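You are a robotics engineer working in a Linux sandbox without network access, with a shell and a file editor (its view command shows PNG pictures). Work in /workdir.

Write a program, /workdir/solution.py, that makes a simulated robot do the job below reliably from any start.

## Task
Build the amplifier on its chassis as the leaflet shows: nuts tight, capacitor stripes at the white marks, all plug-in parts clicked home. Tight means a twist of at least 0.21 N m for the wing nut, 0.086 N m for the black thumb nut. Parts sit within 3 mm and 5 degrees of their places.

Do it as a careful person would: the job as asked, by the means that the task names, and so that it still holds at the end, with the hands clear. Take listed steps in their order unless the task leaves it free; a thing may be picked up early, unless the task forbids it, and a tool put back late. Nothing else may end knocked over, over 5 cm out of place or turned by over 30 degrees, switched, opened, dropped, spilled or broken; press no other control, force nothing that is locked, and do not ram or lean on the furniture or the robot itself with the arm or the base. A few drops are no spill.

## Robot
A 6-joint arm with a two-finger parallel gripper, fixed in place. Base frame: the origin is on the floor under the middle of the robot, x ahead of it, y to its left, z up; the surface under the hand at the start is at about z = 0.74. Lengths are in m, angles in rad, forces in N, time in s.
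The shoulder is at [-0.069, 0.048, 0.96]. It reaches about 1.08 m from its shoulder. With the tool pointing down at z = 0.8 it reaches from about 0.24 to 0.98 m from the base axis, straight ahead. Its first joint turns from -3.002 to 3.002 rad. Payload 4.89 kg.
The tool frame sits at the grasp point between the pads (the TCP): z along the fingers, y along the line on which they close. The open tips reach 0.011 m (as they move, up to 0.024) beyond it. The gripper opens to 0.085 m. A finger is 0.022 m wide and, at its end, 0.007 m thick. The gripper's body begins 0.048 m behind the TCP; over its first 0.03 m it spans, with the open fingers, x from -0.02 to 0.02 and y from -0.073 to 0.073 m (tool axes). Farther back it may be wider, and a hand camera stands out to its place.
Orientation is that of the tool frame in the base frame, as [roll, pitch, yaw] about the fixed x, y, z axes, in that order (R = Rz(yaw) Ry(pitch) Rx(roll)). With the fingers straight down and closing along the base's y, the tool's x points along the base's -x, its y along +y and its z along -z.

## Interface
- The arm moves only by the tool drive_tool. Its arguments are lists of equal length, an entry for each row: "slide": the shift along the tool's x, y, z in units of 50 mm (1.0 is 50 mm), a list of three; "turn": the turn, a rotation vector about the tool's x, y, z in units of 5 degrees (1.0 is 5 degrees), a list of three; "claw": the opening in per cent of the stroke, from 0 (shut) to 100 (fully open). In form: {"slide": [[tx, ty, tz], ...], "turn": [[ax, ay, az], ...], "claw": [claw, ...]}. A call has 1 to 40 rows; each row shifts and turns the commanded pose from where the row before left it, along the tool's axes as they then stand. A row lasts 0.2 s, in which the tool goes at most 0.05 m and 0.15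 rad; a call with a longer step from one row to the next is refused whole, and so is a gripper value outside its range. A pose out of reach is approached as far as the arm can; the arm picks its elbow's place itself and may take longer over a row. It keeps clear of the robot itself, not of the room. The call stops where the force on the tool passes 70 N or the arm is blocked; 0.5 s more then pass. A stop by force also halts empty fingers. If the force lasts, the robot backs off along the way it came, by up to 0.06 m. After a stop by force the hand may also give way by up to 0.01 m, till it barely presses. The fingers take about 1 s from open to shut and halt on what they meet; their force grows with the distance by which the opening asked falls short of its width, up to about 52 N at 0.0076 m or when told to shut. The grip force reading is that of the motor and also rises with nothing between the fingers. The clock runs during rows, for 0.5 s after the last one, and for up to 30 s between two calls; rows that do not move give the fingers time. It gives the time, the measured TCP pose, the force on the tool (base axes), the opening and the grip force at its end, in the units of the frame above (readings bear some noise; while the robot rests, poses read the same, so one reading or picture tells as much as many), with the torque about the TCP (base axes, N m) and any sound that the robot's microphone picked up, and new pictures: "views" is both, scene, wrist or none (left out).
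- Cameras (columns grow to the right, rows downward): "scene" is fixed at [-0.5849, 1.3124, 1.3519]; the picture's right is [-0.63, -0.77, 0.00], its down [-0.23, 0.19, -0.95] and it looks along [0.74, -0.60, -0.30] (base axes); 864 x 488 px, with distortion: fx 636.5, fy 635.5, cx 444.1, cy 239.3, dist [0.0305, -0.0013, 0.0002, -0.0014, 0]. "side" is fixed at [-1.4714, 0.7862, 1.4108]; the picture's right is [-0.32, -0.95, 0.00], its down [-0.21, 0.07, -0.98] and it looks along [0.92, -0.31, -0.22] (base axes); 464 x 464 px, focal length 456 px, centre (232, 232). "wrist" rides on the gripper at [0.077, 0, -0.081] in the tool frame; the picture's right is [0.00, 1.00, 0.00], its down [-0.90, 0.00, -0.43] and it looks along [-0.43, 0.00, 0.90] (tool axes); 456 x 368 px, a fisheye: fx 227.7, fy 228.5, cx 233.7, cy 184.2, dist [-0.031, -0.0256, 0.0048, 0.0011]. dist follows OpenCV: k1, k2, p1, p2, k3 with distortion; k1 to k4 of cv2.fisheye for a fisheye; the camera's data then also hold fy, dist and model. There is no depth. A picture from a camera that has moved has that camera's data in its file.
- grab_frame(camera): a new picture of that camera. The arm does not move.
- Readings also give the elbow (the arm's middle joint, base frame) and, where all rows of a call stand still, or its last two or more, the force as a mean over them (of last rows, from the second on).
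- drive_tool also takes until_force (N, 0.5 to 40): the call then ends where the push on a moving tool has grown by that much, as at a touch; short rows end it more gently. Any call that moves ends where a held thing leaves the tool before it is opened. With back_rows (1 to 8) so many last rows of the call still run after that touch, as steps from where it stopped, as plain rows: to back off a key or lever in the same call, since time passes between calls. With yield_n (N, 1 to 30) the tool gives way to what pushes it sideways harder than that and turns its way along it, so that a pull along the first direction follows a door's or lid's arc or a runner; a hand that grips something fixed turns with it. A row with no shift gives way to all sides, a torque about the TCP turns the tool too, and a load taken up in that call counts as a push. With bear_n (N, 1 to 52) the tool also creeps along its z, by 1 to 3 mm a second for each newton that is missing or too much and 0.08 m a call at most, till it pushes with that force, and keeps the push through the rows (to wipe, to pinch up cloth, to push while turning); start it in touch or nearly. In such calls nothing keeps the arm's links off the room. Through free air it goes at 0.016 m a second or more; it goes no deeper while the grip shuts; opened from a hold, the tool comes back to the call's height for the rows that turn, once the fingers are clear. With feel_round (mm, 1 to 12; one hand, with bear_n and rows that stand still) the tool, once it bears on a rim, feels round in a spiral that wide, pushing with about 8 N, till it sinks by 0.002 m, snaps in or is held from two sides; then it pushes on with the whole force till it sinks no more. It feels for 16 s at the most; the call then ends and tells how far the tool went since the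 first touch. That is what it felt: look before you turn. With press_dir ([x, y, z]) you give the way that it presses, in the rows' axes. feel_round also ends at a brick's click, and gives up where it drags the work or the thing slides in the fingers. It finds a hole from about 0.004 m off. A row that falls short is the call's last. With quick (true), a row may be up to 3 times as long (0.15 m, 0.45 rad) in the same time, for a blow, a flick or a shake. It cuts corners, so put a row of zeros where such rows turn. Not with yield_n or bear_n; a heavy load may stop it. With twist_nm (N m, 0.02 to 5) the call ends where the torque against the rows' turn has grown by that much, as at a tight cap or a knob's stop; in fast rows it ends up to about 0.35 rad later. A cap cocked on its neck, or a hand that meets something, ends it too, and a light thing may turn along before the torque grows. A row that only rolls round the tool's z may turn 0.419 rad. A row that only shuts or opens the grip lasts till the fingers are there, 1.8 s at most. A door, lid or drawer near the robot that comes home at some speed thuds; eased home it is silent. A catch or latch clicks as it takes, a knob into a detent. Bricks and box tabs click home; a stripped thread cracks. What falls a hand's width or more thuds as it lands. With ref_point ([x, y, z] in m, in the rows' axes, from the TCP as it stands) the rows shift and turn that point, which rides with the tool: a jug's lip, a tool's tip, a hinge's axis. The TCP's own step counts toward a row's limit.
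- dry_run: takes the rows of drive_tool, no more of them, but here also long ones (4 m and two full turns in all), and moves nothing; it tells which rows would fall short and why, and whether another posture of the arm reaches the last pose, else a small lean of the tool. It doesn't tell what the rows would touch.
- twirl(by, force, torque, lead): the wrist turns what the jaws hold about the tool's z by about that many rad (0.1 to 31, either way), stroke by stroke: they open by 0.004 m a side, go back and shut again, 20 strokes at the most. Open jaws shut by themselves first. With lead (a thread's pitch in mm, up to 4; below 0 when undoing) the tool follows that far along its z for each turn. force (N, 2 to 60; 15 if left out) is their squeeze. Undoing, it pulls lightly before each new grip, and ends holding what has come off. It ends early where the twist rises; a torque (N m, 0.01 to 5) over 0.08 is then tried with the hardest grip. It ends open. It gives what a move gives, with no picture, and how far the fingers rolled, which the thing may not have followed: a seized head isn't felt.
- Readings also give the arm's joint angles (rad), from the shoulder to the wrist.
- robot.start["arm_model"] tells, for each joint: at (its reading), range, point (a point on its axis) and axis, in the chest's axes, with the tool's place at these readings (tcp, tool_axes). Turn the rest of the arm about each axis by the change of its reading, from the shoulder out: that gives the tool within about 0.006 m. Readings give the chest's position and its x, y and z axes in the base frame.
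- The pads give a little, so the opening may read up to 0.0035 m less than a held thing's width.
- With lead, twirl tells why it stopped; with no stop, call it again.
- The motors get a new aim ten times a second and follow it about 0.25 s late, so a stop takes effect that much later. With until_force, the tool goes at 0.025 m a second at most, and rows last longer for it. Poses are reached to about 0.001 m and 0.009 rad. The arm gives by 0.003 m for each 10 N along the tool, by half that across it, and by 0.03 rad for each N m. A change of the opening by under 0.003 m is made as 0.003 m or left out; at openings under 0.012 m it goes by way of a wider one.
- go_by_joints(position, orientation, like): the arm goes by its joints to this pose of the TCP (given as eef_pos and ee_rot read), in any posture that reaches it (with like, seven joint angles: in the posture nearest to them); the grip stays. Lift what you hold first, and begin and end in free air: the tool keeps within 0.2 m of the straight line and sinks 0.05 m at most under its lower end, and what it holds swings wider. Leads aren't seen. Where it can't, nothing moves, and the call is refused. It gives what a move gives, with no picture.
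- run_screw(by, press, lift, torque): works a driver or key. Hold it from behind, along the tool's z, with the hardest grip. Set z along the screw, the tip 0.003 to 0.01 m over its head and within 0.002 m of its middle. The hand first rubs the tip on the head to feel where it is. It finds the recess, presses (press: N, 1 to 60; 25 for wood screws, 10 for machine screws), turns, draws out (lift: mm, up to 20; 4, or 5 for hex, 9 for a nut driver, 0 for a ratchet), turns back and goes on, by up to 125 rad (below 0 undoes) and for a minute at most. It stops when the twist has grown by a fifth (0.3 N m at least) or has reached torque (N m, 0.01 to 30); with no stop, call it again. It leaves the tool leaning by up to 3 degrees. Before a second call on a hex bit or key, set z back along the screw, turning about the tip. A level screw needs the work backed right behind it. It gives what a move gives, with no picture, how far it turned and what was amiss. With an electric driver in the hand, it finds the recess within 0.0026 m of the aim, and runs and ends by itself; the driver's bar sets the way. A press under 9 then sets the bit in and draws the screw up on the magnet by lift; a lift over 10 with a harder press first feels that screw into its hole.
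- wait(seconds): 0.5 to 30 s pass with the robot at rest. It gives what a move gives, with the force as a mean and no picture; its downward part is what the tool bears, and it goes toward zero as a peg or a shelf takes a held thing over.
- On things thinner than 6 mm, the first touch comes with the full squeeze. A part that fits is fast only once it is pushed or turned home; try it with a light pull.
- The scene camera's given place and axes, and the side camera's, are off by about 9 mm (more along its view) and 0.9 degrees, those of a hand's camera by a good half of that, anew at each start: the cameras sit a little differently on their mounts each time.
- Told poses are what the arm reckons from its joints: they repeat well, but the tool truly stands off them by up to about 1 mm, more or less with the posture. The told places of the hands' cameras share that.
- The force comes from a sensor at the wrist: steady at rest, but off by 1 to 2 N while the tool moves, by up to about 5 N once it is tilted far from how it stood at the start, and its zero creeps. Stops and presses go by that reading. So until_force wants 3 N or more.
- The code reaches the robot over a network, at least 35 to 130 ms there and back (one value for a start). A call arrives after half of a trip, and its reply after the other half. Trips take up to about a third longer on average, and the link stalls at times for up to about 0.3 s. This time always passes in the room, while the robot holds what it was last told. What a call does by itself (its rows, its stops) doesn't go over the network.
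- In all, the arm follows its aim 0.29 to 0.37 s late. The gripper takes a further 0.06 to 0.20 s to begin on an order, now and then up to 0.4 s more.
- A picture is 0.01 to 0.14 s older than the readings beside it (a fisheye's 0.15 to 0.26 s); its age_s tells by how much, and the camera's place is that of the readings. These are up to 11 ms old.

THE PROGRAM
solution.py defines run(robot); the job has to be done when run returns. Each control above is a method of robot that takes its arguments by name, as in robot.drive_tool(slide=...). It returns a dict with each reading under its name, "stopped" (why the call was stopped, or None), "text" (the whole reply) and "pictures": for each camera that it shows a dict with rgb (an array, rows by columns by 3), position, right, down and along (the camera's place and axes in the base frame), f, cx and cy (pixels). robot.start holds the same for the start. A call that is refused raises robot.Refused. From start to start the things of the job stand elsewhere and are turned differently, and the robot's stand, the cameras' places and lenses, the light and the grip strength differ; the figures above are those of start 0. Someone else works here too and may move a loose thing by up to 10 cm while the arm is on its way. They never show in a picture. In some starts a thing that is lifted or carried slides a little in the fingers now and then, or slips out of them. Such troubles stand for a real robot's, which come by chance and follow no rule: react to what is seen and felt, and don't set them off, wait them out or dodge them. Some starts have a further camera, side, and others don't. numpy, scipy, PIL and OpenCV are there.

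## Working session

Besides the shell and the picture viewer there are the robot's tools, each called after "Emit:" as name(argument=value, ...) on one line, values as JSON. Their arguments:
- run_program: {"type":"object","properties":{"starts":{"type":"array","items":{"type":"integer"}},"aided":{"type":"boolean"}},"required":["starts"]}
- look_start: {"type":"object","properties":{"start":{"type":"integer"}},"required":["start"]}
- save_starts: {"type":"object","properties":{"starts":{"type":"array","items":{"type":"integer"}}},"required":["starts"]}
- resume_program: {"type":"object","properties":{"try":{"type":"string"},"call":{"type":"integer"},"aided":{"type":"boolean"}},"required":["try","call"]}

Start 0 reads:
clock: 0.0
eef_pos: [0.1037, 0.5011, 1.0075]
ee_rot: [3.141, -0.002, 3.136]
ft_force: [0.0, 0.0, 0.0]
torque: [0.0, 0.0, 0.0]
finger_gap: 0.0851
gripper_force: 0.1
joint angles: [1.213, 0.04, 0.0, 1.883, 1.922, 1.569, 1.218]
elbow: [0.0588, 0.018, 1.3852]
chest position: [0.0001, 0.0002, 0.9598]
chest axes: [[1.0, 0.0, 0.0], [0.0, 1.0, 0.0], [0.0, 0.0, 1.0]]
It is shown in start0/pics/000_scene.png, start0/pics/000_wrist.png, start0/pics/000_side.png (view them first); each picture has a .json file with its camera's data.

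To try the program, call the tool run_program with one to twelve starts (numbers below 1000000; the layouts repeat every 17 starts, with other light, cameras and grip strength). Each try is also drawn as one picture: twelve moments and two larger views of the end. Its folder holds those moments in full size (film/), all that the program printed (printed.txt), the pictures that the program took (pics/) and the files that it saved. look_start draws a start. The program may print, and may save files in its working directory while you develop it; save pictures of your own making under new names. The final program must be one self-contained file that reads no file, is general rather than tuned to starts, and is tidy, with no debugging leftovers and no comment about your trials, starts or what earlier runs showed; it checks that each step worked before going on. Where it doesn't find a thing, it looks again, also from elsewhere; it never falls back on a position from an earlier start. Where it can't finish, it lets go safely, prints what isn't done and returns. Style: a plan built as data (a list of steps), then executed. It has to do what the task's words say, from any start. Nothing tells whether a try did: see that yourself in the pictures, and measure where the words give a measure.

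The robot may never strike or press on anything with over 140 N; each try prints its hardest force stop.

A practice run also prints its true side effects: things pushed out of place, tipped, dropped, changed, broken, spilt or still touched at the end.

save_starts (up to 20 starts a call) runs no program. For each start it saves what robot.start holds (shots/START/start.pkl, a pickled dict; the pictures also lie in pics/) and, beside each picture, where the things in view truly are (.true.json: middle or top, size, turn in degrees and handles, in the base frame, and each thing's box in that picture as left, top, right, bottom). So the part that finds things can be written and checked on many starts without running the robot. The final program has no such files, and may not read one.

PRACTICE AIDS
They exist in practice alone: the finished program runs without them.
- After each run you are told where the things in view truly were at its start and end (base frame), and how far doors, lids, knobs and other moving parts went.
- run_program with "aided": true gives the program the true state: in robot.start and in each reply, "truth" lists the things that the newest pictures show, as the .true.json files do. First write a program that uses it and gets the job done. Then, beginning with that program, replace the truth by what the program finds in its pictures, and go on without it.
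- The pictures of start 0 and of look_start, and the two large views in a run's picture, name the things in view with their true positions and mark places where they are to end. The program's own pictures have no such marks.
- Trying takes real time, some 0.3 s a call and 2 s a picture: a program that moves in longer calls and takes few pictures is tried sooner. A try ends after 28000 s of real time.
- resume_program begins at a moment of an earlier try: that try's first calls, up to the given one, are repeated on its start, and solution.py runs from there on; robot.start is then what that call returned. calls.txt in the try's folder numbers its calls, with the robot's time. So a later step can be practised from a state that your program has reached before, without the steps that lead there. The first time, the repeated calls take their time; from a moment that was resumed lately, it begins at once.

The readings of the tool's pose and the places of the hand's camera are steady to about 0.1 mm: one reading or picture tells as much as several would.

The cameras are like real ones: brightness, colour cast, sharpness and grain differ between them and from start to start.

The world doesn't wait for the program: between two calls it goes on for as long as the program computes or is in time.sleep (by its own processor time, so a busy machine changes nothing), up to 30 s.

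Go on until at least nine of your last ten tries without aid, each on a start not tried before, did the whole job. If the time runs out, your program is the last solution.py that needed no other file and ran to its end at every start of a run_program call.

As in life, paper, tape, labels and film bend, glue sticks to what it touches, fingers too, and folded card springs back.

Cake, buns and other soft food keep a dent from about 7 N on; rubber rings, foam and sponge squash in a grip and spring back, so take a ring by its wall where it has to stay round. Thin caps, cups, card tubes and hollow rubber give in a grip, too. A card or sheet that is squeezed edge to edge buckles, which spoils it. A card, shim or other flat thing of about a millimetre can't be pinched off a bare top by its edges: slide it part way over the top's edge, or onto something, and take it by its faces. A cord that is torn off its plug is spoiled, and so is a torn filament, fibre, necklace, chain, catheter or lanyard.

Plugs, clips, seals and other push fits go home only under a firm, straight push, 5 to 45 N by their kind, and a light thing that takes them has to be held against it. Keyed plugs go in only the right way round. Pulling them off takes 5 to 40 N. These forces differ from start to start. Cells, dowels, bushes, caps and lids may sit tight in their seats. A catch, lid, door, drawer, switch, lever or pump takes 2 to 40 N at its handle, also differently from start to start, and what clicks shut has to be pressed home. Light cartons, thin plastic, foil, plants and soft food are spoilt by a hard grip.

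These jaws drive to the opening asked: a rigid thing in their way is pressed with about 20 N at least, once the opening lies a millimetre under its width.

```bash
cd /workdir; ls -laR . | head -50; cat start0/pics/*.json; nproc; free -g; python3 -c "import cv2, numpy, scipy; print(cv2.__version__, numpy.__version__, scipy.__version__)"; pip list 2>/dev/null
```

```text
.:
total 16
drwxr-xr-x  4 agent agent 4096 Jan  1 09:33 .
drwxr-xr-x 22 root  root  4096 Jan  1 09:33 ..
drwxr-xr-x  2 agent agent 4096 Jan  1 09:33 pics
drwxr-xr-x  3 agent agent 4096 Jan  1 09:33 start0

./pics:
total 8
drwxr-xr-x 2 agent agent 4096 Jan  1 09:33 .
drwxr-xr-x 4 agent agent 4096 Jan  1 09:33 ..

./start0:
total 12
drwxr-xr-x 3 agent agent 4096 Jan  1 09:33 .
drwxr-xr-x 4 agent agent 4096 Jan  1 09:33 ..
drwxr-xr-x 2 agent agent 4096 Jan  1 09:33 pics

./start0/pics:
total 1240
drwxr-xr-x 2 agent agent   4096 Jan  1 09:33 .
drwxr-xr-x 3 agent agent   4096 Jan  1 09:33 ..
-rw-r--r-- 1 agent agent    279 Jan  1  1970 000_scene.json
-rw-r--r-- 1 agent agent 629718 Jan  1  1970 000_scene.png
-rw-r--r-- 1 agent agent    198 Jan  1  1970 000_side.json
-rw-r--r-- 1 agent agent 354676 Jan  1  1970 000_side.png
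-rw-r--r-- 1 agent agent    273 Jan  1  1970 000_wrist.json
-rw-r--r-- 1 agent agent 262006 Jan  1  1970 000_wrist.png
{"position": [-0.5849, 1.3124, 1.3519], "right": [-0.6333, -0.7739, 0.0], "down": [-0.2333, 0.1909, -0.9535], "along": [0.7379, -0.6038, -0.3015], "f": 636.5, "cx": 444.1, "cy": 239.3, "fy": 635.5, "dist": [0.0305, -0.0013, 0.0002, -0.0014, 0], "model": "radial", "age_s": 0.052}{"position": [-1.4714, 0.7862, 1.4108], "right": [-0.3224, -0.9466, 0.0], "down": [-0.2063, 0.0703, -0.976], "along": [0.9238, -0.3147, -0.218], "f": 456.0, "cx": 232.0, "cy": 232.0, "age_s": 0.064}{"position": [0.0263, 0.5017, 1.0889], "right": [0.0051, 1.0, -0.0011], "down": [0.9036, -0.0042, 0.4285], "along": [0.4284, -0.0032, -0.9036], "f": 227.7, "cx": 233.7, "cy": 184.2, "fy": 228.5, "dist": [-0.031, -0.0256, 0.0048, 0.0011], "model": "fisheye", "age_s": 0.235}2
               total        used        free      shared  buff/cache   available
Mem:               3           0           3           0           0           3
Swap:              0           0           0
4.12.0 2.3.5 1.16.1
```

View /workdir/start0/pics/000_scene.png

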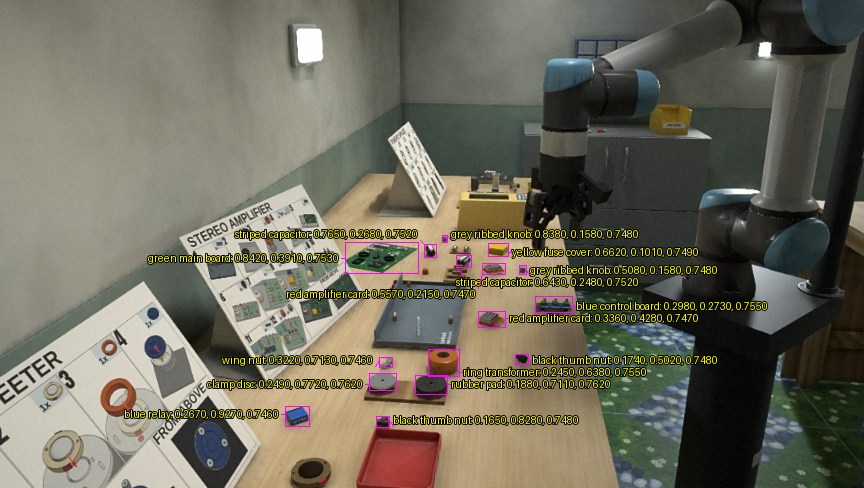

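View /workdir/start0/pics/000_wrist.png

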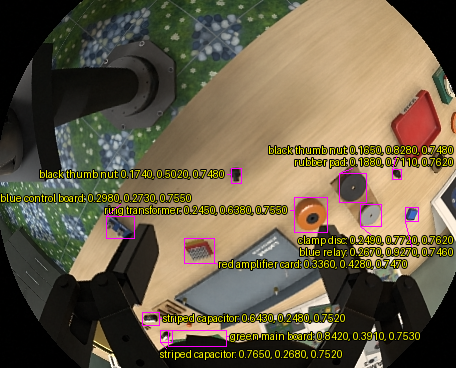

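View /workdir/start0/pics/000_side.png

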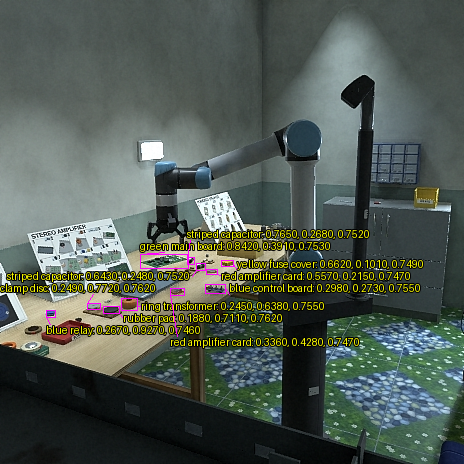

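Emit:
save_starts(starts=[0,1,2,3,4,5,6,7,8,9,10,11,12,13,14,15,16])

```text
shots/0: start.pkl, pics/000_scene.true.json, pics/000_wrist.true.json, pics/000_side.true.json
shots/1: start.pkl, pics/000_scene.true.json, pics/000_wrist.true.json, pics/000_side.true.json
shots/2: start.pkl, pics/000_scene.true.json, pics/000_wrist.true.json, pics/000_side.true.json
shots/3: start.pkl, pics/000_scene.true.json, pics/000_wrist.true.json, pics/000_side.true.json
shots/4: start.pkl, pics/000_scene.true.json, pics/000_wrist.true.json, pics/000_side.true.json
shots/5: start.pkl, pics/000_scene.true.json, pics/000_wrist.true.json, pics/000_side.true.json
shots/6: start.pkl, pics/000_scene.true.json, pics/000_wrist.true.json, pics/000_side.true.json
shots/7: start.pkl, pics/000_scene.true.json, pics/000_wrist.true.json, pics/000_side.true.json
shots/8: start.pkl, pics/000_scene.true.json, pics/000_wrist.true.json, pics/000_side.true.json
shots/9: start.pkl, pics/000_scene.true.json, pics/000_wrist.true.json, pics/000_side.true.json
shots/10: start.pkl, pics/000_scene.true.json, pics/000_wrist.true.json, pics/000_side.true.json
shots/11: start.pkl, pics/000_scene.true.json, pics/000_wrist.true.json, pics/000_side.true.json
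shots/12: start.pkl, pics/000_scene.true.json, pics/000_wrist.true.json, pics/000_side.true.json
shots/13: start.pkl, pics/000_scene.true.json, pics/000_wrist.true.json, pics/000_side.true.json
shots/14: start.pkl, pics/000_scene.true.json, pics/000_wrist.true.json, pics/000_side.true.json
shots/15: start.pkl, pics/000_scene.true.json, pics/000_wrist.true.json, pics/000_side.true.json
shots/16: start.pkl, pics/000_scene.true.json, pics/000_wrist.true.json, pics/000_side.true.json
```

```bash
cd /workdir; ls shots/0 shots/0/pics; cat shots/0/pics/000_scene.true.json; echo; python3 -c "
import pickle
d=pickle.load(open('shots/0/start.pkl','rb'))
for k,v in d.items():
    if k=='pictures':
        for c,p in v.items(): print(c,{a:(b if a!='rgb' else b.shape) for a,b in p.items()})
    else: print(k,v)
"
```

```text
shots/0:
pics
start.pkl

shots/0/pics:
000_scene.json
000_scene.png
000_scene.true.json
000_side.json
000_side.png
000_side.true.json
000_wrist.json
000_wrist.png
000_wrist.true.json
{"time_s": 0.0, "things": [{"name": "rubber pad", "centre": [0.188, 0.711, 0.762], "size": [0.056, 0.056, 0.004], "yaw": -45.0, "tilt": 0, "foot_top_z": [0.76, 0.764], "box": [415, 375, 447, 394]}, {"name": "ring transformer", "centre": [0.245, 0.638, 0.755], "size": [0.058, 0.058, 0.03], "yaw": -162.0, "tilt": 0, "foot_top_z": [0.74, 0.77], "box": [428, 349, 459, 376]}, {"name": "clamp disc", "centre": [0.249, 0.772, 0.762], "size": [0.048, 0.048, 0.004], "yaw": -45.0, "tilt": 0, "foot_top_z": [0.76, 0.764], "box": [369, 373, 396, 390]}, {"name": "green main board", "centre": [0.842, 0.391, 0.753], "size": [0.21, 0.14, 0.026], "yaw": -62.0, "tilt": 0, "foot_top_z": [0.74, 0.766], "box": [345, 242, 418, 273]}, {"name": "wing nut", "centre": [0.322, 0.713, 0.746], "size": [0.032, 0.012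, 0.016], "yaw": 117.0, "tilt": 90, "foot_top_z": [0.74, 0.752], "box": [379, 357, 392, 367]}, {"name": "black thumb nut", "centre": [0.174, 0.502, 0.748], "size": [0.016, 0.016, 0.02], "yaw": 6.0, "tilt": 90, "foot_top_z": [0.74, 0.756], "box": [515, 354, 528, 364]}, {"name": "black thumb nut", "centre": [0.165, 0.828, 0.748], "size": [0.016, 0.016, 0.02], "yaw": 57.0, "tilt": 90, "foot_top_z": [0.74, 0.756], "box": [376, 416, 389, 427]}, {"name": "yellow fuse cover", "centre": [0.662, 0.101, 0.749], "size": [0.045, 0.045, 0.019], "yaw": 117.0, "tilt": 0, "foot_top_z": [0.74, 0.759], "box": [488, 243, 508, 256]}, {"name": "blue relay", "centre": [0.267, 0.927, 0.746], "size": [0.029, 0.013, 0.027], "yaw": -96.0, "tilt": 90, "foot_top_z": [0.74, 0.753], "box": [285, 406, 309, 426]}, {"name": "striped capacitor", "centre": [0.643, 0.248, 0.752], "size": [0.025, 0.025, 0.04], "yaw": 25.0, "tilt": 90, "foot_top_z": [0.74, 0.765], "box": [456, 255, 471, 267]}, {"name": "striped capacitor", "centre": [0.765, 0.268, 0.752], "size": [0.025, 0.025, 0.04], "yaw": -144.0, "tilt": 90, "foot_top_z": [0.74, 0.765], "box": [424, 244, 436, 257]}, {"name": "red amplifier card", "centre": [0.336, 0.428, 0.747], "size": [0.015, 0.05, 0.044], "yaw": 20.0, "tilt": 90, "foot_top_z": [0.74, 0.755], "box": [478, 311, 505, 327]}, {"name": "red amplifier card", "centre": [0.557, 0.215, 0.747], "size": [0.015, 0.05, 0.044], "yaw": -19.0, "tilt": 90, "foot_top_z": [0.74, 0.755], "box": [482, 263, 505, 274]}, {"name": "blue control board", "centre": [0.298, 0.273, 0.755], "size": [0.08, 0.03, 0.031], "yaw": -132.0, "tilt": 0, "foot_top_z": [0.74, 0.771], "box": [535, 296, 572, 312]}, {"name": "grey ribbed knob", "centre": [0.838, 0.158, 0.748], "size": [0.016, 0.016, 0.016], "yaw": 65.0, "tilt": 0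, "foot_top_z": [0.74, 0.756], "box": [442, 235, 447, 242]}, {"name": "grey ribbed knob", "centre": [0.508, 0.158, 0.748], "size": [0.016, 0.016, 0.016], "yaw": -86.0, "tilt": 0, "foot_top_z": [0.74, 0.756], "box": [519, 265, 526, 274]}]}
stopped None
text clock: 0.0
eef_pos: [0.1037, 0.5011, 1.0075]
ee_rot: [3.141, -0.002, 3.136]
ft_force: [0.0, 0.0, 0.0]
torque: [0.0, 0.0, 0.0]
finger_gap: 0.0851
gripper_force: 0.1
joint angles: [1.213, 0.04, 0.0, 1.883, 1.922, 1.569, 1.218]
elbow: [0.0588, 0.018, 1.3852]
chest position: [0.0001, 0.0002, 0.9598]
chest axes: [[1.0, 0.0, 0.0], [0.0, 1.0, 0.0], [0.0, 0.0, 1.0]]
clock 0.0
eef_pos [0.1037, 0.5011, 1.0075]
ee_rot [3.141, -0.002, 3.136]
ft_force [0.0, 0.0, 0.0]
torque [0.0, 0.0, 0.0]
finger_gap 0.0851
gripper_force 0.1
joint angles [1.213, 0.04, 0.0, 1.883, 1.922, 1.569, 1.218]
elbow [0.0588, 0.018, 1.3852]
chest position [0.0001, 0.0002, 0.9598]
chest axes [[1.0, 0.0, 0.0], [0.0, 1.0, 0.0], [0.0, 0.0, 1.0]]
scene {'position': array([-0.5849,  1.3124,  1.3519]), 'right': array([-0.6333, -0.7739,  0.    ]), 'down': array([-0.2333,  0.1909, -0.9535]), 'along': array([ 0.7379, -0.6038, -0.3015]), 'f': 636.5, 'cx': 444.1, 'cy': 239.3, 'fy': 635.5, 'dist': array([ 0.0305, -0.0013,  0.0002, -0.0014,  0.    ]), 'model': 'radial', 'age_s': 0.052, 'rgb': (488, 864, 3)}
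wrist {'position': array([0.0263, 0.5017, 1.0889]), 'right': array([ 0.0051,  1.    , -0.0011]), 'down': array([ 0.9036, -0.0042,  0.4285]), 'along': array([ 0.4284, -0.0032, -0.9036]), 'f': 227.7, 'cx': 233.7, 'cy': 184.2, 'fy': 228.5, 'dist': array([-0.031 , -0.0256,  0.0048,  0.0011]), 'model': 'fisheye', 'age_s': 0.235, 'rgb': (368, 456, 3)}
side {'position': array([-1.4714,  0.7862,  1.4108]), 'right': array([-0.3224, -0.9466,  0.    ]), 'down': array([-0.2063,  0.0703, -0.976 ]), 'along': array([ 0.9238, -0.3147, -0.218 ]), 'f': 456.0, 'cx': 232.0, 'cy': 232.0, 'age_s': 0.064, 'rgb': (464, 464, 3)}
arm_model {'at': [1.21353, 0.03997, 0.0, 1.88286, 1.92196, 1.56957, 1.21807], 'range': [[-2.96706, 2.96706], [-1.65806, 1.95477], [0.0, 0.0], [0.03491, 2.86234], [-1.15192, 4.76475], [-2.96706, 2.96706], [-3.05433, 3.05433]], 'point': [[0.06, 0.0, 0.0], [-0.0693, 0.0483, 0.0], [-0.0693, 0.0483, 0.0], [0.0594, 0.0183, 0.4247], [0.1881, 0.3631, 0.2895], [0.0691, 0.4075, 0.2895], [0.1039, 0.5012, 0.1895]], 'axis': [[0.0, 0.0, 1.0], [-0.9369, 0.3497, 0.0], [0.0, 0.0, 0.0], [-0.9369, 0.3497, 0.0], [0.9369, -0.3497, 0.0], [-0.3497, -0.9369, 0.0007], [-0.0014, -0.0003, -1.0]], 'slides': [False, False, False, False, False, False, False], 'tcp': [0.1037, 0.5011, 0.0474], 'tool_axes': [[-1.0, 0.0045, 0.0014], [0.0045, 1.0, -0.0003], [-0.0014, -0.0003, -1.0]]}
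```

```bash
cd /workdir; python3 -c "
import cv2, numpy as np
ims=[cv2.imread(f'shots/{i}/pics/000_scene.png') for i in range(17)]
print([i.shape for i in ims])
for k in range(0,16,4):
    a=np.vstack([np.hstack(ims[k:k+2]),np.hstack(ims[k+2:k+4])])
    cv2.imwrite(f'pics/sc{k}.png',a)
ims=[cv2.imread(f'shots/{i}/pics/000_wrist.png') for i in range(16)]
cv2.imwrite('pics/wr.png',np.vstack([np.hstack(ims[k:k+4]) for k in range(0,16,4)]))
"
```

```text
[(488, 864, 3), (488, 864, 3), (488, 864, 3), (488, 864, 3), (488, 864, 3), (488, 864, 3), (488, 864, 3), (488, 864, 3), (488, 864, 3), (488, 864, 3), (488, 864, 3), (488, 864, 3), (488, 864, 3), (488, 864, 3), (488, 864, 3), (488, 864, 3), (488, 864, 3)]
```

View /workdir/pics/sc0.png

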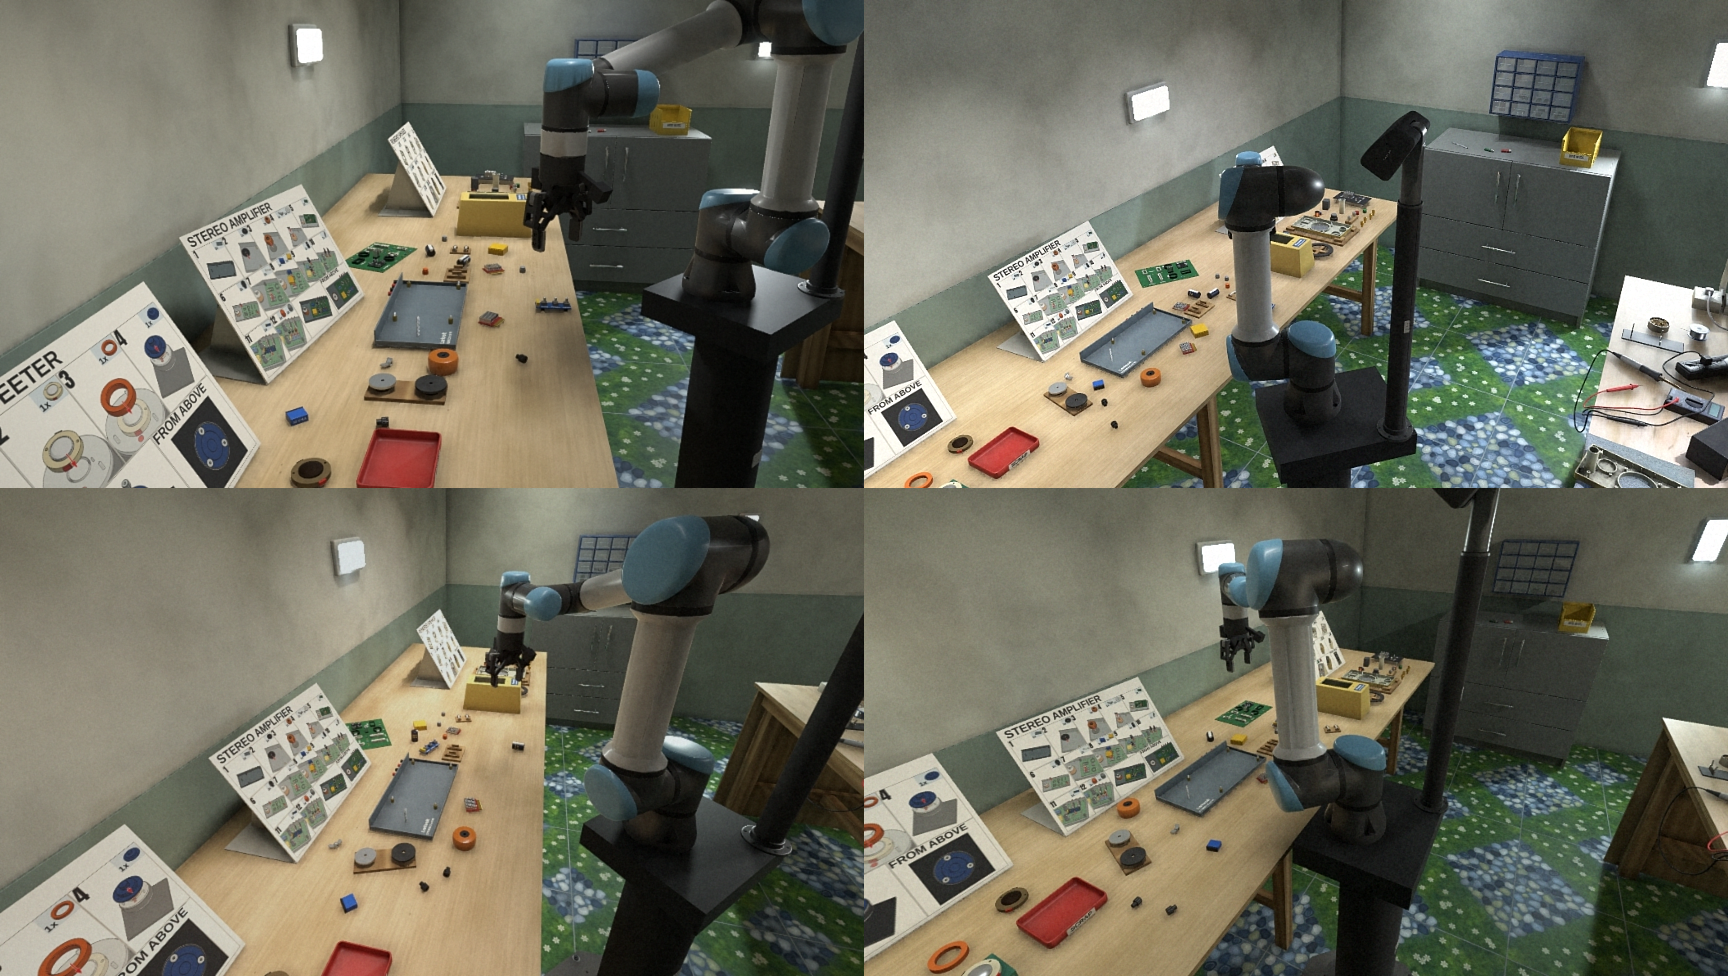

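View /workdir/pics/wr.png

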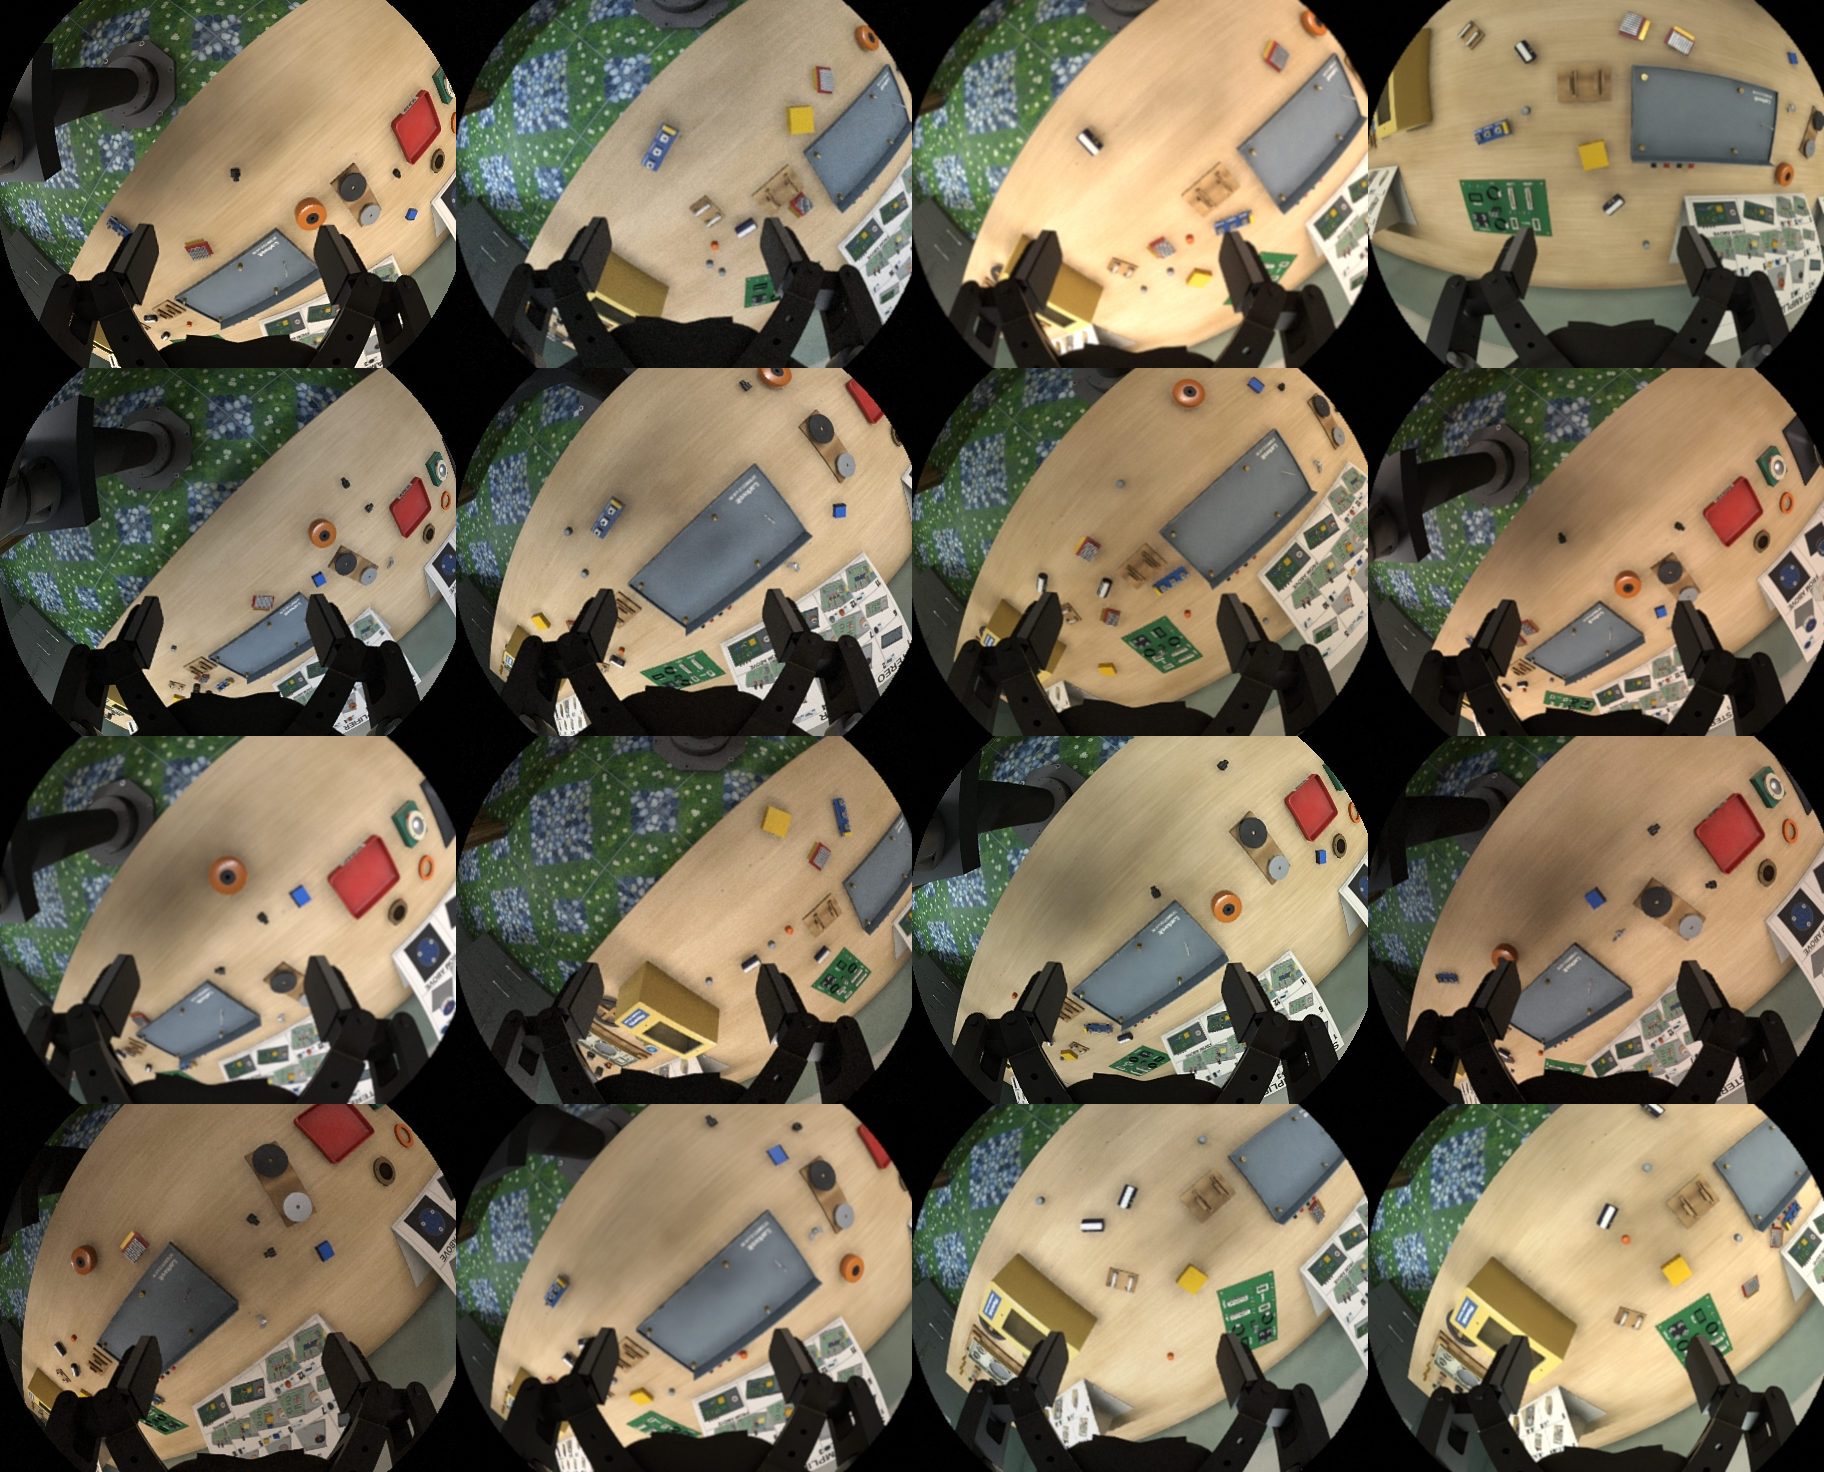

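```bash
cd /workdir; python3 -c "
import json,glob,pickle
for s in range(17):
    d=pickle.load(open(f'shots/{s}/start.pkl','rb'))
    print('==',s,d['eef_pos'],d['ee_rot'],d['joint angles'],d['chest position'],d['chest axes'][0],list(d['pictures']), round(d['pictures']['wrist']['f'],1))
    seen={}
    for f in glob.glob(f'shots/{s}/pics/*.true.json'):
        for t in json.load(open(f))['things']:
            seen[(t['name'],tuple(t['centre']))]=t
    if s<5:
      for k in sorted(seen):
        t=seen[k]; print('  ',t['name'],t['centre'],t['size'],t['yaw'],t['tilt'],{a:b for a,b in t.items() if a not in('name','centre','size','yaw','tilt','box')})
    else: print('   ',[(k[0][:9],seen[k]['tilt']) for k in sorted(seen)])
"
```

```text
== 0 [0.1037, 0.5011, 1.0075] [3.141, -0.002, 3.136] [1.213, 0.04, 0.0, 1.883, 1.922, 1.569, 1.218] [0.0001, 0.0002, 0.9598] [1.0, 0.0, 0.0] ['scene', 'wrist', 'side'] 227.7
   black thumb nut [0.165, 0.828, 0.748] [0.016, 0.016, 0.02] 57.0 90 {'foot_top_z': [0.74, 0.756]}
   black thumb nut [0.174, 0.502, 0.748] [0.016, 0.016, 0.02] 6.0 90 {'foot_top_z': [0.74, 0.756]}
   blue control board [0.298, 0.273, 0.755] [0.08, 0.03, 0.031] -132.0 0 {'foot_top_z': [0.74, 0.771]}
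   blue relay [0.267, 0.927, 0.746] [0.029, 0.013, 0.027] -96.0 90 {'foot_top_z': [0.74, 0.753]}
   clamp disc [0.249, 0.772, 0.762] [0.048, 0.048, 0.004] -45.0 0 {'foot_top_z': [0.76, 0.764]}
   green main board [0.842, 0.391, 0.753] [0.21, 0.14, 0.026] -62.0 0 {'foot_top_z': [0.74, 0.766]}
   grey ribbed knob [0.508, 0.158, 0.748] [0.016, 0.016, 0.016] -86.0 0 {'foot_top_z': [0.74, 0.756]}
   grey ribbed knob [0.838, 0.158, 0.748] [0.016, 0.016, 0.016] 65.0 0 {'foot_top_z': [0.74, 0.756]}
   red amplifier card [0.336, 0.428, 0.747] [0.015, 0.05, 0.044] 20.0 90 {'foot_top_z': [0.74, 0.755]}
   red amplifier card [0.557, 0.215, 0.747] [0.015, 0.05, 0.044] -19.0 90 {'foot_top_z': [0.74, 0.755]}
   ring transformer [0.245, 0.638, 0.755] [0.058, 0.058, 0.03] -162.0 0 {'foot_top_z': [0.74, 0.77]}
   rubber pad [0.188, 0.711, 0.762] [0.056, 0.056, 0.004] -45.0 0 {'foot_top_z': [0.76, 0.764]}
   striped capacitor [0.643, 0.248, 0.752] [0.025, 0.025, 0.04] 25.0 90 {'foot_top_z': [0.74, 0.765]}
   striped capacitor [0.765, 0.268, 0.752] [0.025, 0.025, 0.04] -144.0 90 {'foot_top_z': [0.74, 0.765]}
   wing nut [0.322, 0.713, 0.746] [0.032, 0.012, 0.016] 117.0 90 {'foot_top_z': [0.74, 0.752]}
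   yellow fuse cover [0.662, 0.101, 0.749] [0.045, 0.045, 0.019] 117.0 0 {'foot_top_z': [0.74, 0.759]}
== 1 [0.5863, 0.0374, 1.0142] [3.141, -0.002, 3.14] [-0.187, 0.094, 0.0, 1.806, 1.899, 1.571, -0.185] [-0.0001, -0.0, 0.96] [1.0, 0.0, 0.0] ['scene', 'wrist', 'side'] 227.7
   black thumb nut [0.188, 0.499, 0.748] [0.016, 0.016, 0.02] -159.0 90 {'foot_top_z': [0.74, 0.756]}
   black thumb nut [0.286, 0.523, 0.748] [0.016, 0.016, 0.02] -171.0 90 {'foot_top_z': [0.74, 0.756]}
   blue control board [0.612, -0.007, 0.755] [0.08, 0.03, 0.031] -30.0 0 {'foot_top_z': [0.74, 0.771]}
   blue relay [0.371, 0.539, 0.746] [0.029, 0.013, 0.027] 98.0 90 {'foot_top_z': [0.74, 0.753]}
   clamp disc [0.371, 0.645, 0.762] [0.048, 0.048, 0.004] -54.0 0 {'foot_top_z': [0.76, 0.764]}
   green main board [0.985, 0.293, 0.753] [0.21, 0.14, 0.026] 98.0 0 {'foot_top_z': [0.74, 0.766]}
   red amplifier card [0.477, 0.274, 0.747] [0.015, 0.05, 0.044] 97.0 90 {'foot_top_z': [0.74, 0.755]}
   red amplifier card [0.727, 0.266, 0.747] [0.015, 0.05, 0.044] 141.0 90 {'foot_top_z': [0.74, 0.755]}
   ring transformer [0.352, 0.395, 0.755] [0.058, 0.058, 0.03] -1.0 0 {'foot_top_z': [0.74, 0.77]}
   rubber pad [0.301, 0.594, 0.762] [0.056, 0.056, 0.004] -54.0 0 {'foot_top_z': [0.76, 0.764]}
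   striped capacitor [0.768, 0.152, 0.752] [0.025, 0.025, 0.04] 40.0 90 {'foot_top_z': [0.74, 0.765]}
   striped capacitor [0.784, 0.216, 0.752] [0.025, 0.025, 0.04] -96.0 90 {'foot_top_z': [0.74, 0.765]}
   white ceramic fuse [0.726, 0.066, 0.753] [0.032, 0.006, 0.006] -48.0 14 {'foot_top_z': [0.749, 0.757]}
   white ceramic fuse [0.75, 0.087, 0.753] [0.032, 0.006, 0.006] -48.0 14 {'foot_top_z': [0.749, 0.757]}
   wing nut [0.439, 0.622, 0.746] [0.032, 0.012, 0.016] 25.0 90 {'foot_top_z': [0.74, 0.752]}
   yellow fuse cover [0.556, 0.229, 0.749] [0.045, 0.045, 0.019] 11.0 0 {'foot_top_z': [0.74, 0.759]}
== 2 [0.5582, 0.0558, 1.0135] [-3.142, 0.0, -3.141] [-0.159, 0.03, 0.0, 1.876, 1.908, 1.571, -0.159] [-0.0, -0.0, 0.9601] [1.0, 0.0, 0.0] ['scene', 'wrist', 'side'] 227.7
   black thumb nut [0.243, 0.522, 0.748] [0.016, 0.016, 0.02] 9.0 90 {'foot_top_z': [0.74, 0.756]}
   black thumb nut [0.249, 0.459, 0.748] [0.016, 0.016, 0.02] -46.0 90 {'foot_top_z': [0.74, 0.756]}
   blue control board [0.725, 0.23, 0.755] [0.08, 0.03, 0.031] -69.0 0 {'foot_top_z': [0.74, 0.771]}
   blue relay [0.288, 0.671, 0.746] [0.029, 0.013, 0.027] -2.0 90 {'foot_top_z': [0.74, 0.753]}
   clamp disc [0.374, 0.599, 0.762] [0.048, 0.048, 0.004] -24.0 0 {'foot_top_z': [0.76, 0.764]}
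   green main board [0.936, 0.368, 0.753] [0.21, 0.14, 0.026] 166.0 0 {'foot_top_z': [0.74, 0.766]}
   grey ribbed knob [0.854, 0.113, 0.748] [0.016, 0.016, 0.016] -167.0 0 {'foot_top_z': [0.74, 0.756]}
   grey ribbed knob [0.919, 0.055, 0.748] [0.016, 0.016, 0.016] 167.0 0 {'foot_top_z': [0.74, 0.756]}
   red amplifier card [0.407, 0.275, 0.747] [0.015, 0.05, 0.044] 64.0 90 {'foot_top_z': [0.74, 0.755]}
   red amplifier card [0.788, 0.089, 0.747] [0.015, 0.05, 0.044] 126.0 90 {'foot_top_z': [0.74, 0.755]}
   ring transformer [0.306, 0.374, 0.755] [0.058, 0.058, 0.03] -64.0 0 {'foot_top_z': [0.74, 0.77]}
   rubber pad [0.339, 0.521, 0.762] [0.056, 0.056, 0.004] -24.0 0 {'foot_top_z': [0.76, 0.764]}
   striped capacitor [0.569, -0.028, 0.752] [0.025, 0.025, 0.04] 135.0 90 {'foot_top_z': [0.74, 0.765]}
   striped capacitor [0.805, 0.243, 0.76] [0.025, 0.025, 0.04] -116.0 0 {'foot_top_z': [0.74, 0.78]}
   wing nut [0.462, 0.641, 0.746] [0.032, 0.012, 0.016] 99.0 90 {'foot_top_z': [0.74, 0.752]}
   yellow fuse cover [0.88, 0.181, 0.749] [0.045, 0.045, 0.019] 69.0 0 {'foot_top_z': [0.74, 0.759]}
== 3 [0.5756, -0.2598, 1.0447] [-3.14, 0.0, -3.14] [-0.702, 0.188, 0.0, 1.616, 1.806, 1.573, -0.702] [0.0002, -0.0001, 0.96] [1.0, 0.0004, 0.0] ['scene', 'wrist', 'side'] 227.7
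   black thumb nut [0.315, 0.367, 0.748] [0.016, 0.016, 0.02] -108.0 90 {'foot_top_z': [0.74, 0.756]}
   black thumb nut [0.392, 0.389, 0.748] [0.016, 0.016, 0.02] 93.0 90 {'foot_top_z': [0.74, 0.756]}
   blue control board [0.565, -0.468, 0.755] [0.08, 0.03, 0.031] -77.0 0 {'foot_top_z': [0.74, 0.771]}
   blue relay [0.356, 0.182, 0.746] [0.029, 0.013, 0.027] 15.0 90 {'foot_top_z': [0.74, 0.753]}
   clamp disc [0.57, 0.276, 0.762] [0.048, 0.048, 0.004] -111.0 0 {'foot_top_z': [0.76, 0.764]}
   green main board [0.736, -0.478, 0.753] [0.21, 0.14, 0.026] 89.0 0 {'foot_top_z': [0.74, 0.766]}
   red amplifier card [0.384, -0.205, 0.747] [0.015, 0.05, 0.044] -110.0 90 {'foot_top_z': [0.74, 0.755]}
   red amplifier card [0.4, -0.124, 0.747] [0.015, 0.05, 0.044] -25.0 90 {'foot_top_z': [0.74, 0.755]}
   ring transformer [0.647, 0.182, 0.755] [0.058, 0.058, 0.03] -93.0 0 {'foot_top_z': [0.74, 0.77]}
   rubber pad [0.489, 0.307, 0.762] [0.056, 0.056, 0.004] -111.0 0 {'foot_top_z': [0.76, 0.764]}
   striped capacitor [0.424, -0.391, 0.752] [0.025, 0.025, 0.04] 122.0 90 {'foot_top_z': [0.74, 0.765]}
   striped capacitor [0.717, -0.24, 0.752] [0.025, 0.025, 0.04] 43.0 90 {'foot_top_z': [0.74, 0.765]}
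   white ceramic fuse [0.346, -0.523, 0.753] [0.032, 0.006, 0.006] -51.0 14 {'foot_top_z': [0.749, 0.757]}
   white ceramic fuse [0.371, -0.503, 0.753] [0.032, 0.006, 0.006] -51.0 14 {'foot_top_z': [0.749, 0.757]}
   wing nut [0.484, 0.179, 0.746] [0.032, 0.012, 0.016] 107.0 90 {'foot_top_z': [0.74, 0.752]}
   yellow fuse cover [0.616, -0.277, 0.749] [0.045, 0.045, 0.019] 13.0 0 {'foot_top_z': [0.74, 0.759]}
== 4 [0.1308, 0.4276, 1.078] [3.142, 0.0, -3.142] [1.093, -0.178, 0.0, 1.899, 1.721, 1.571, 1.093] [-0.0001, -0.0001, 0.96] [1.0, 0.0, 0.0] ['scene', 'wrist', 'side'] 227.7
   black thumb nut [0.096, 0.652, 0.748] [0.016, 0.016, 0.02] -140.0 90 {'foot_top_z': [0.74, 0.756]}
   black thumb nut [0.144, 0.723, 0.748] [0.016, 0.016, 0.02] 135.0 90 {'foot_top_z': [0.74, 0.756]}
   blue control board [0.741, 0.391, 0.755] [0.08, 0.03, 0.031] -35.0 0 {'foot_top_z': [0.74, 0.771]}
   blue relay [0.32, 0.623, 0.746] [0.029, 0.013, 0.027] -147.0 90 {'foot_top_z': [0.74, 0.753]}
   clamp disc [0.31, 0.756, 0.762] [0.048, 0.048, 0.004] -25.0 0 {'foot_top_z': [0.76, 0.764]}
   green main board [0.956, 0.499, 0.753] [0.21, 0.14, 0.026] 10.0 0 {'foot_top_z': [0.74, 0.766]}
   grey ribbed knob [0.431, 0.219, 0.748] [0.016, 0.016, 0.016] 91.0 0 {'foot_top_z': [0.74, 0.756]}
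   grey ribbed knob [0.551, 0.252, 0.748] [0.016, 0.016, 0.016] -53.0 0 {'foot_top_z': [0.74, 0.756]}
   red amplifier card [0.384, 0.494, 0.747] [0.015, 0.05, 0.044] 174.0 90 {'foot_top_z': [0.74, 0.755]}
   red amplifier card [0.701, 0.317, 0.75] [0.015, 0.05, 0.044] 42.0 100 {'foot_top_z': [0.737, 0.764]}
   ring transformer [0.203, 0.608, 0.755] [0.058, 0.058, 0.03] 113.0 0 {'foot_top_z': [0.74, 0.77]}
   rubber pad [0.274, 0.678, 0.762] [0.056, 0.056, 0.004] -25.0 0 {'foot_top_z': [0.76, 0.764]}
   striped capacitor [0.767, 0.293, 0.76] [0.025, 0.025, 0.04] -80.0 0 {'foot_top_z': [0.74, 0.78]}
   striped capacitor [0.816, 0.33, 0.76] [0.025, 0.025, 0.04] 8.0 0 {'foot_top_z': [0.74, 0.78]}
   wing nut [0.284, 0.834, 0.746] [0.032, 0.012, 0.016] 4.0 90 {'foot_top_z': [0.74, 0.752]}
   yellow fuse cover [0.888, 0.202, 0.749] [0.045, 0.045, 0.019] -19.0 0 {'foot_top_z': [0.74, 0.759]}
== 5 [0.4146, 0.33, 1.0306] [-3.142, 0.0, -3.142] [0.469, -0.024, 0.0, 1.885, 1.861, 1.571, 0.468] [0.0, 0.0001, 0.9599] [1.0, 0.0, 0.0] ['scene', 'wrist', 'side'] 227.7
    [('black thu', 90), ('black thu', 90), ('blue cont', 0), ('blue rela', 90), ('clamp dis', 0), ('green mai', 0), ('grey ribb', 0), ('grey ribb', 0), ('red ampli', 90), ('red ampli', 90), ('ring tran', 0), ('rubber pa', 0), ('striped c', 90), ('striped c', 90), ('wing nut', 90), ('yellow fu', 0)]
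== 6 [0.5412, 0.1449, 1.0799] [3.141, 0.0, 3.141] [0.023, -0.007, 0.0, 1.738, 1.733, 1.571, 0.023] [-0.0, 0.0001, 0.96] [1.0, 0.0, 0.0] ['scene', 'wrist', 'side'] 227.7
    [('black thu', 90), ('black thu', 90), ('blue cont', 0), ('blue rela', 90), ('clamp dis', 0), ('green mai', 0), ('grey ribb', 0), ('grey ribb', 0), ('red ampli', 90), ('red ampli', 90), ('ring tran', 0), ('rubber pa', 0), ('striped c', 90), ('striped c', 90), ('wing nut', 90), ('yellow fu', 0)]
== 7 [0.0376, 0.5764, 1.0796] [-3.141, 0.0, 3.141] [1.375, 0.173, 0.0, 1.545, 1.717, 1.571, 1.375] [0.0002, -0.0001, 0.9601] [1.0, 0.0, 0.0] ['scene', 'wrist', 'side'] 227.7
    [('black thu', 90), ('black thu', 90), ('blue cont', 0), ('blue rela', 90), ('clamp dis', 0), ('green mai', 0), ('grey ribb', 0), ('grey ribb', 0), ('red ampli', 90), ('red ampli', 90), ('ring tran', 0), ('rubber pa', 0), ('striped c', 90), ('striped c', 90), ('wing nut', 90), ('yellow fu', 0)]
== 8 [0.0786, 0.5869, 1.017] [3.14, -0.001, 3.142] [1.309, 0.23, 0.0, 1.639, 1.869, 1.569, 1.309] [-0.0001, 0.0001, 0.96] [1.0, 0.0, 0.0] ['scene', 'wrist', 'side'] 227.7
    [('black thu', 90), ('black thu', 90), ('blue cont', 0), ('blue rela', 90), ('clamp dis', 0), ('green mai', 0), ('grey ribb', 0), ('grey ribb', 0), ('red ampli', 90), ('red ampli', 73), ('ring tran', 0), ('rubber pa', 0), ('striped c', 90), ('striped c', 90), ('wing nut', 90), ('yellow fu', 0)]
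== 9 [0.558, -0.053, 1.0602] [-3.141, 0.0, 3.141] [-0.377, 0.0, 0.0, 1.784, 1.784, 1.571, -0.377] [0.0, 0.0001, 0.9601] [1.0, 0.0, 0.0] ['scene', 'wrist', 'side'] 227.7
    [('black thu', 90), ('black thu', 90), ('blue cont', 0), ('blue rela', 90), ('clamp dis', 0), ('green mai', 0), ('grey ribb', 0), ('grey ribb', 0), ('red ampli', 90), ('red ampli', 90), ('ring tran', 0), ('rubber pa', 0), ('striped c', 90), ('striped c', 90), ('wing nut', 90), ('yellow fu', 0)]
== 10 [0.1759, 0.4879, 1.0497] [-3.14, -0.002, -3.142] [1.066, 0.007, 0.0, 1.803, 1.81, 1.571, 1.068] [-0.0001, 0.0001, 0.9599] [1.0, 0.0, 0.0] ['scene', 'wrist', 'side'] 227.7
    [('black thu', 90), ('black thu', 90), ('blue cont', 0), ('blue rela', 90), ('clamp dis', 0), ('green mai', 0), ('grey ribb', 0), ('grey ribb', 0), ('red ampli', 90), ('red ampli', 90), ('ring tran', 0), ('rubber pa', 0), ('striped c', 90), ('striped c', 90), ('wing nut', 90), ('yellow fu', 0)]
== 11 [0.1721, 0.5922, 1.0399] [3.14, 0.0, 3.141] [1.159, 0.251, 0.0, 1.552, 1.803, 1.571, 1.159] [0.0002, -0.0002, 0.9599] [1.0, 0.0, 0.0] ['scene', 'wrist', 'side'] 227.7
    [('black thu', 90), ('black thu', 90), ('blue cont', 0), ('blue rela', 90), ('clamp dis', 0), ('disc rest', 0), ('green mai', 0), ('red ampli', 90), ('red ampli', 90), ('ring tran', 0), ('rubber pa', 0), ('scrap tra', 0), ('striped c', 90), ('striped c', 90), ('wing nut', 0), ('yellow fu', 0)]
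== 12 [0.2335, 0.5845, 1.0425] [3.14, 0.0, 3.14] [1.059, 0.267, 0.0, 1.524, 1.792, 1.571, 1.061] [-0.0001, 0.0, 0.9598] [1.0, 0.0, 0.0] ['scene', 'wrist', 'side'] 227.7
    [('black thu', 90), ('black thu', 90), ('blue cont', 0), ('blue rela', 90), ('clamp dis', 0), ('green mai', 0), ('grey ribb', 0), ('grey ribb', 0), ('red ampli', 90), ('red ampli', 90), ('ring tran', 0), ('rubber pa', 0), ('striped c', 90), ('striped c', 90), ('wing nut', 90), ('yellow fu', 0)]
== 13 [0.3295, 0.4565, 1.0211] [-3.141, -0.002, 3.141] [0.782, 0.094, 0.0, 1.787, 1.88, 1.569, 0.782] [0.0001, -0.0001, 0.9601] [1.0, 0.0, 0.0] ['scene', 'wrist', 'side'] 227.7
    [('black thu', 0), ('black thu', 90), ('blue cont', 0), ('blue rela', 90), ('clamp dis', 0), ('green mai', 0), ('grey ribb', 0), ('grey ribb', 0), ('red ampli', 90), ('red ampli', 90), ('ring tran', 0), ('rubber pa', 0), ('striped c', 90), ('striped c', 90), ('wing nut', 90), ('yellow fu', 0)]
== 14 [0.6228, 0.0961, 1.0712] [3.142, 0.0, 3.141] [-0.068, 0.162, 0.0, 1.578, 1.74, 1.571, -0.066] [0.0001, 0.0, 0.96] [1.0, 0.0, 0.0] ['scene', 'wrist', 'side'] 227.7
    [('black thu', 90), ('black thu', 0), ('blue cont', 0), ('blue rela', 90), ('clamp dis', 0), ('green mai', 0), ('grey ribb', 0), ('grey ribb', 0), ('red ampli', 90), ('red ampli', 90), ('ring tran', 0), ('rubber pa', 0), ('striped c', 90), ('striped c', 90), ('wing nut', 90), ('yellow fu', 0)]
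== 15 [0.6179, 0.0513, 1.0612] [-3.141, 0.0, -3.142] [-0.15, 0.141, 0.0, 1.628, 1.77, 1.571, -0.148] [-0.0002, 0.0002, 0.9601] [1.0, 0.0, 0.0] ['scene', 'wrist', 'side'] 227.7
    [('black thu', 90), ('black thu', 90), ('blue cont', 0), ('blue rela', 90), ('clamp dis', 0), ('green mai', 0), ('grey ribb', 0), ('grey ribb', 0), ('red ampli', 90), ('red ampli', 90), ('ring tran', 0), ('rubber pa', 0), ('striped c', 90), ('striped c', 90), ('wing nut', 90), ('yellow fu', 0)]
== 16 [0.4316, -0.2813, 1.0469] [3.142, 0.001, -3.141] [-0.941, -0.082, 0.0, 1.895, 1.815, 1.571, -0.941] [-0.0001, -0.0, 0.96] [1.0, 0.0, 0.0] ['scene', 'wrist', 'side'] 227.7
    [('black thu', 90), ('black thu', 0), ('blue cont', 0), ('blue rela', 90), ('clamp dis', 0), ('green mai', 0), ('red ampli', 90), ('red ampli', 90), ('ring tran', 0), ('rubber pa', 0), ('striped c', 90), ('striped c', 90), ('white cer', 14), ('white cer', 14), ('wing nut', 90), ('yellow fu', 0)]
```

Emit:
look_start(start=3)

```text
clock: 0.0
eef_pos: [0.5756, -0.2598, 1.0447]
ee_rot: [-3.14, 0.0, -3.14]
ft_force: [0.0, 0.0, 0.0]
torque: [0.0, 0.0, 0.0]
finger_gap: 0.0853
gripper_force: 0.0
joint angles: [-0.702, 0.188, 0.0, 1.616, 1.806, 1.573, -0.702]
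elbow: [0.1259, -0.0459, 1.377]
chest position: [0.0002, -0.0001, 0.96]
chest axes: [[1.0, 0.0004, 0.0], [-0.0004, 1.0, 0.0], [0.0, 0.0, 1.0]]
pictures: runs/002_start3/pics/000_scene.png, runs/002_start3/pics/000_wrist.png, runs/002_start3/pics/000_side.png
```

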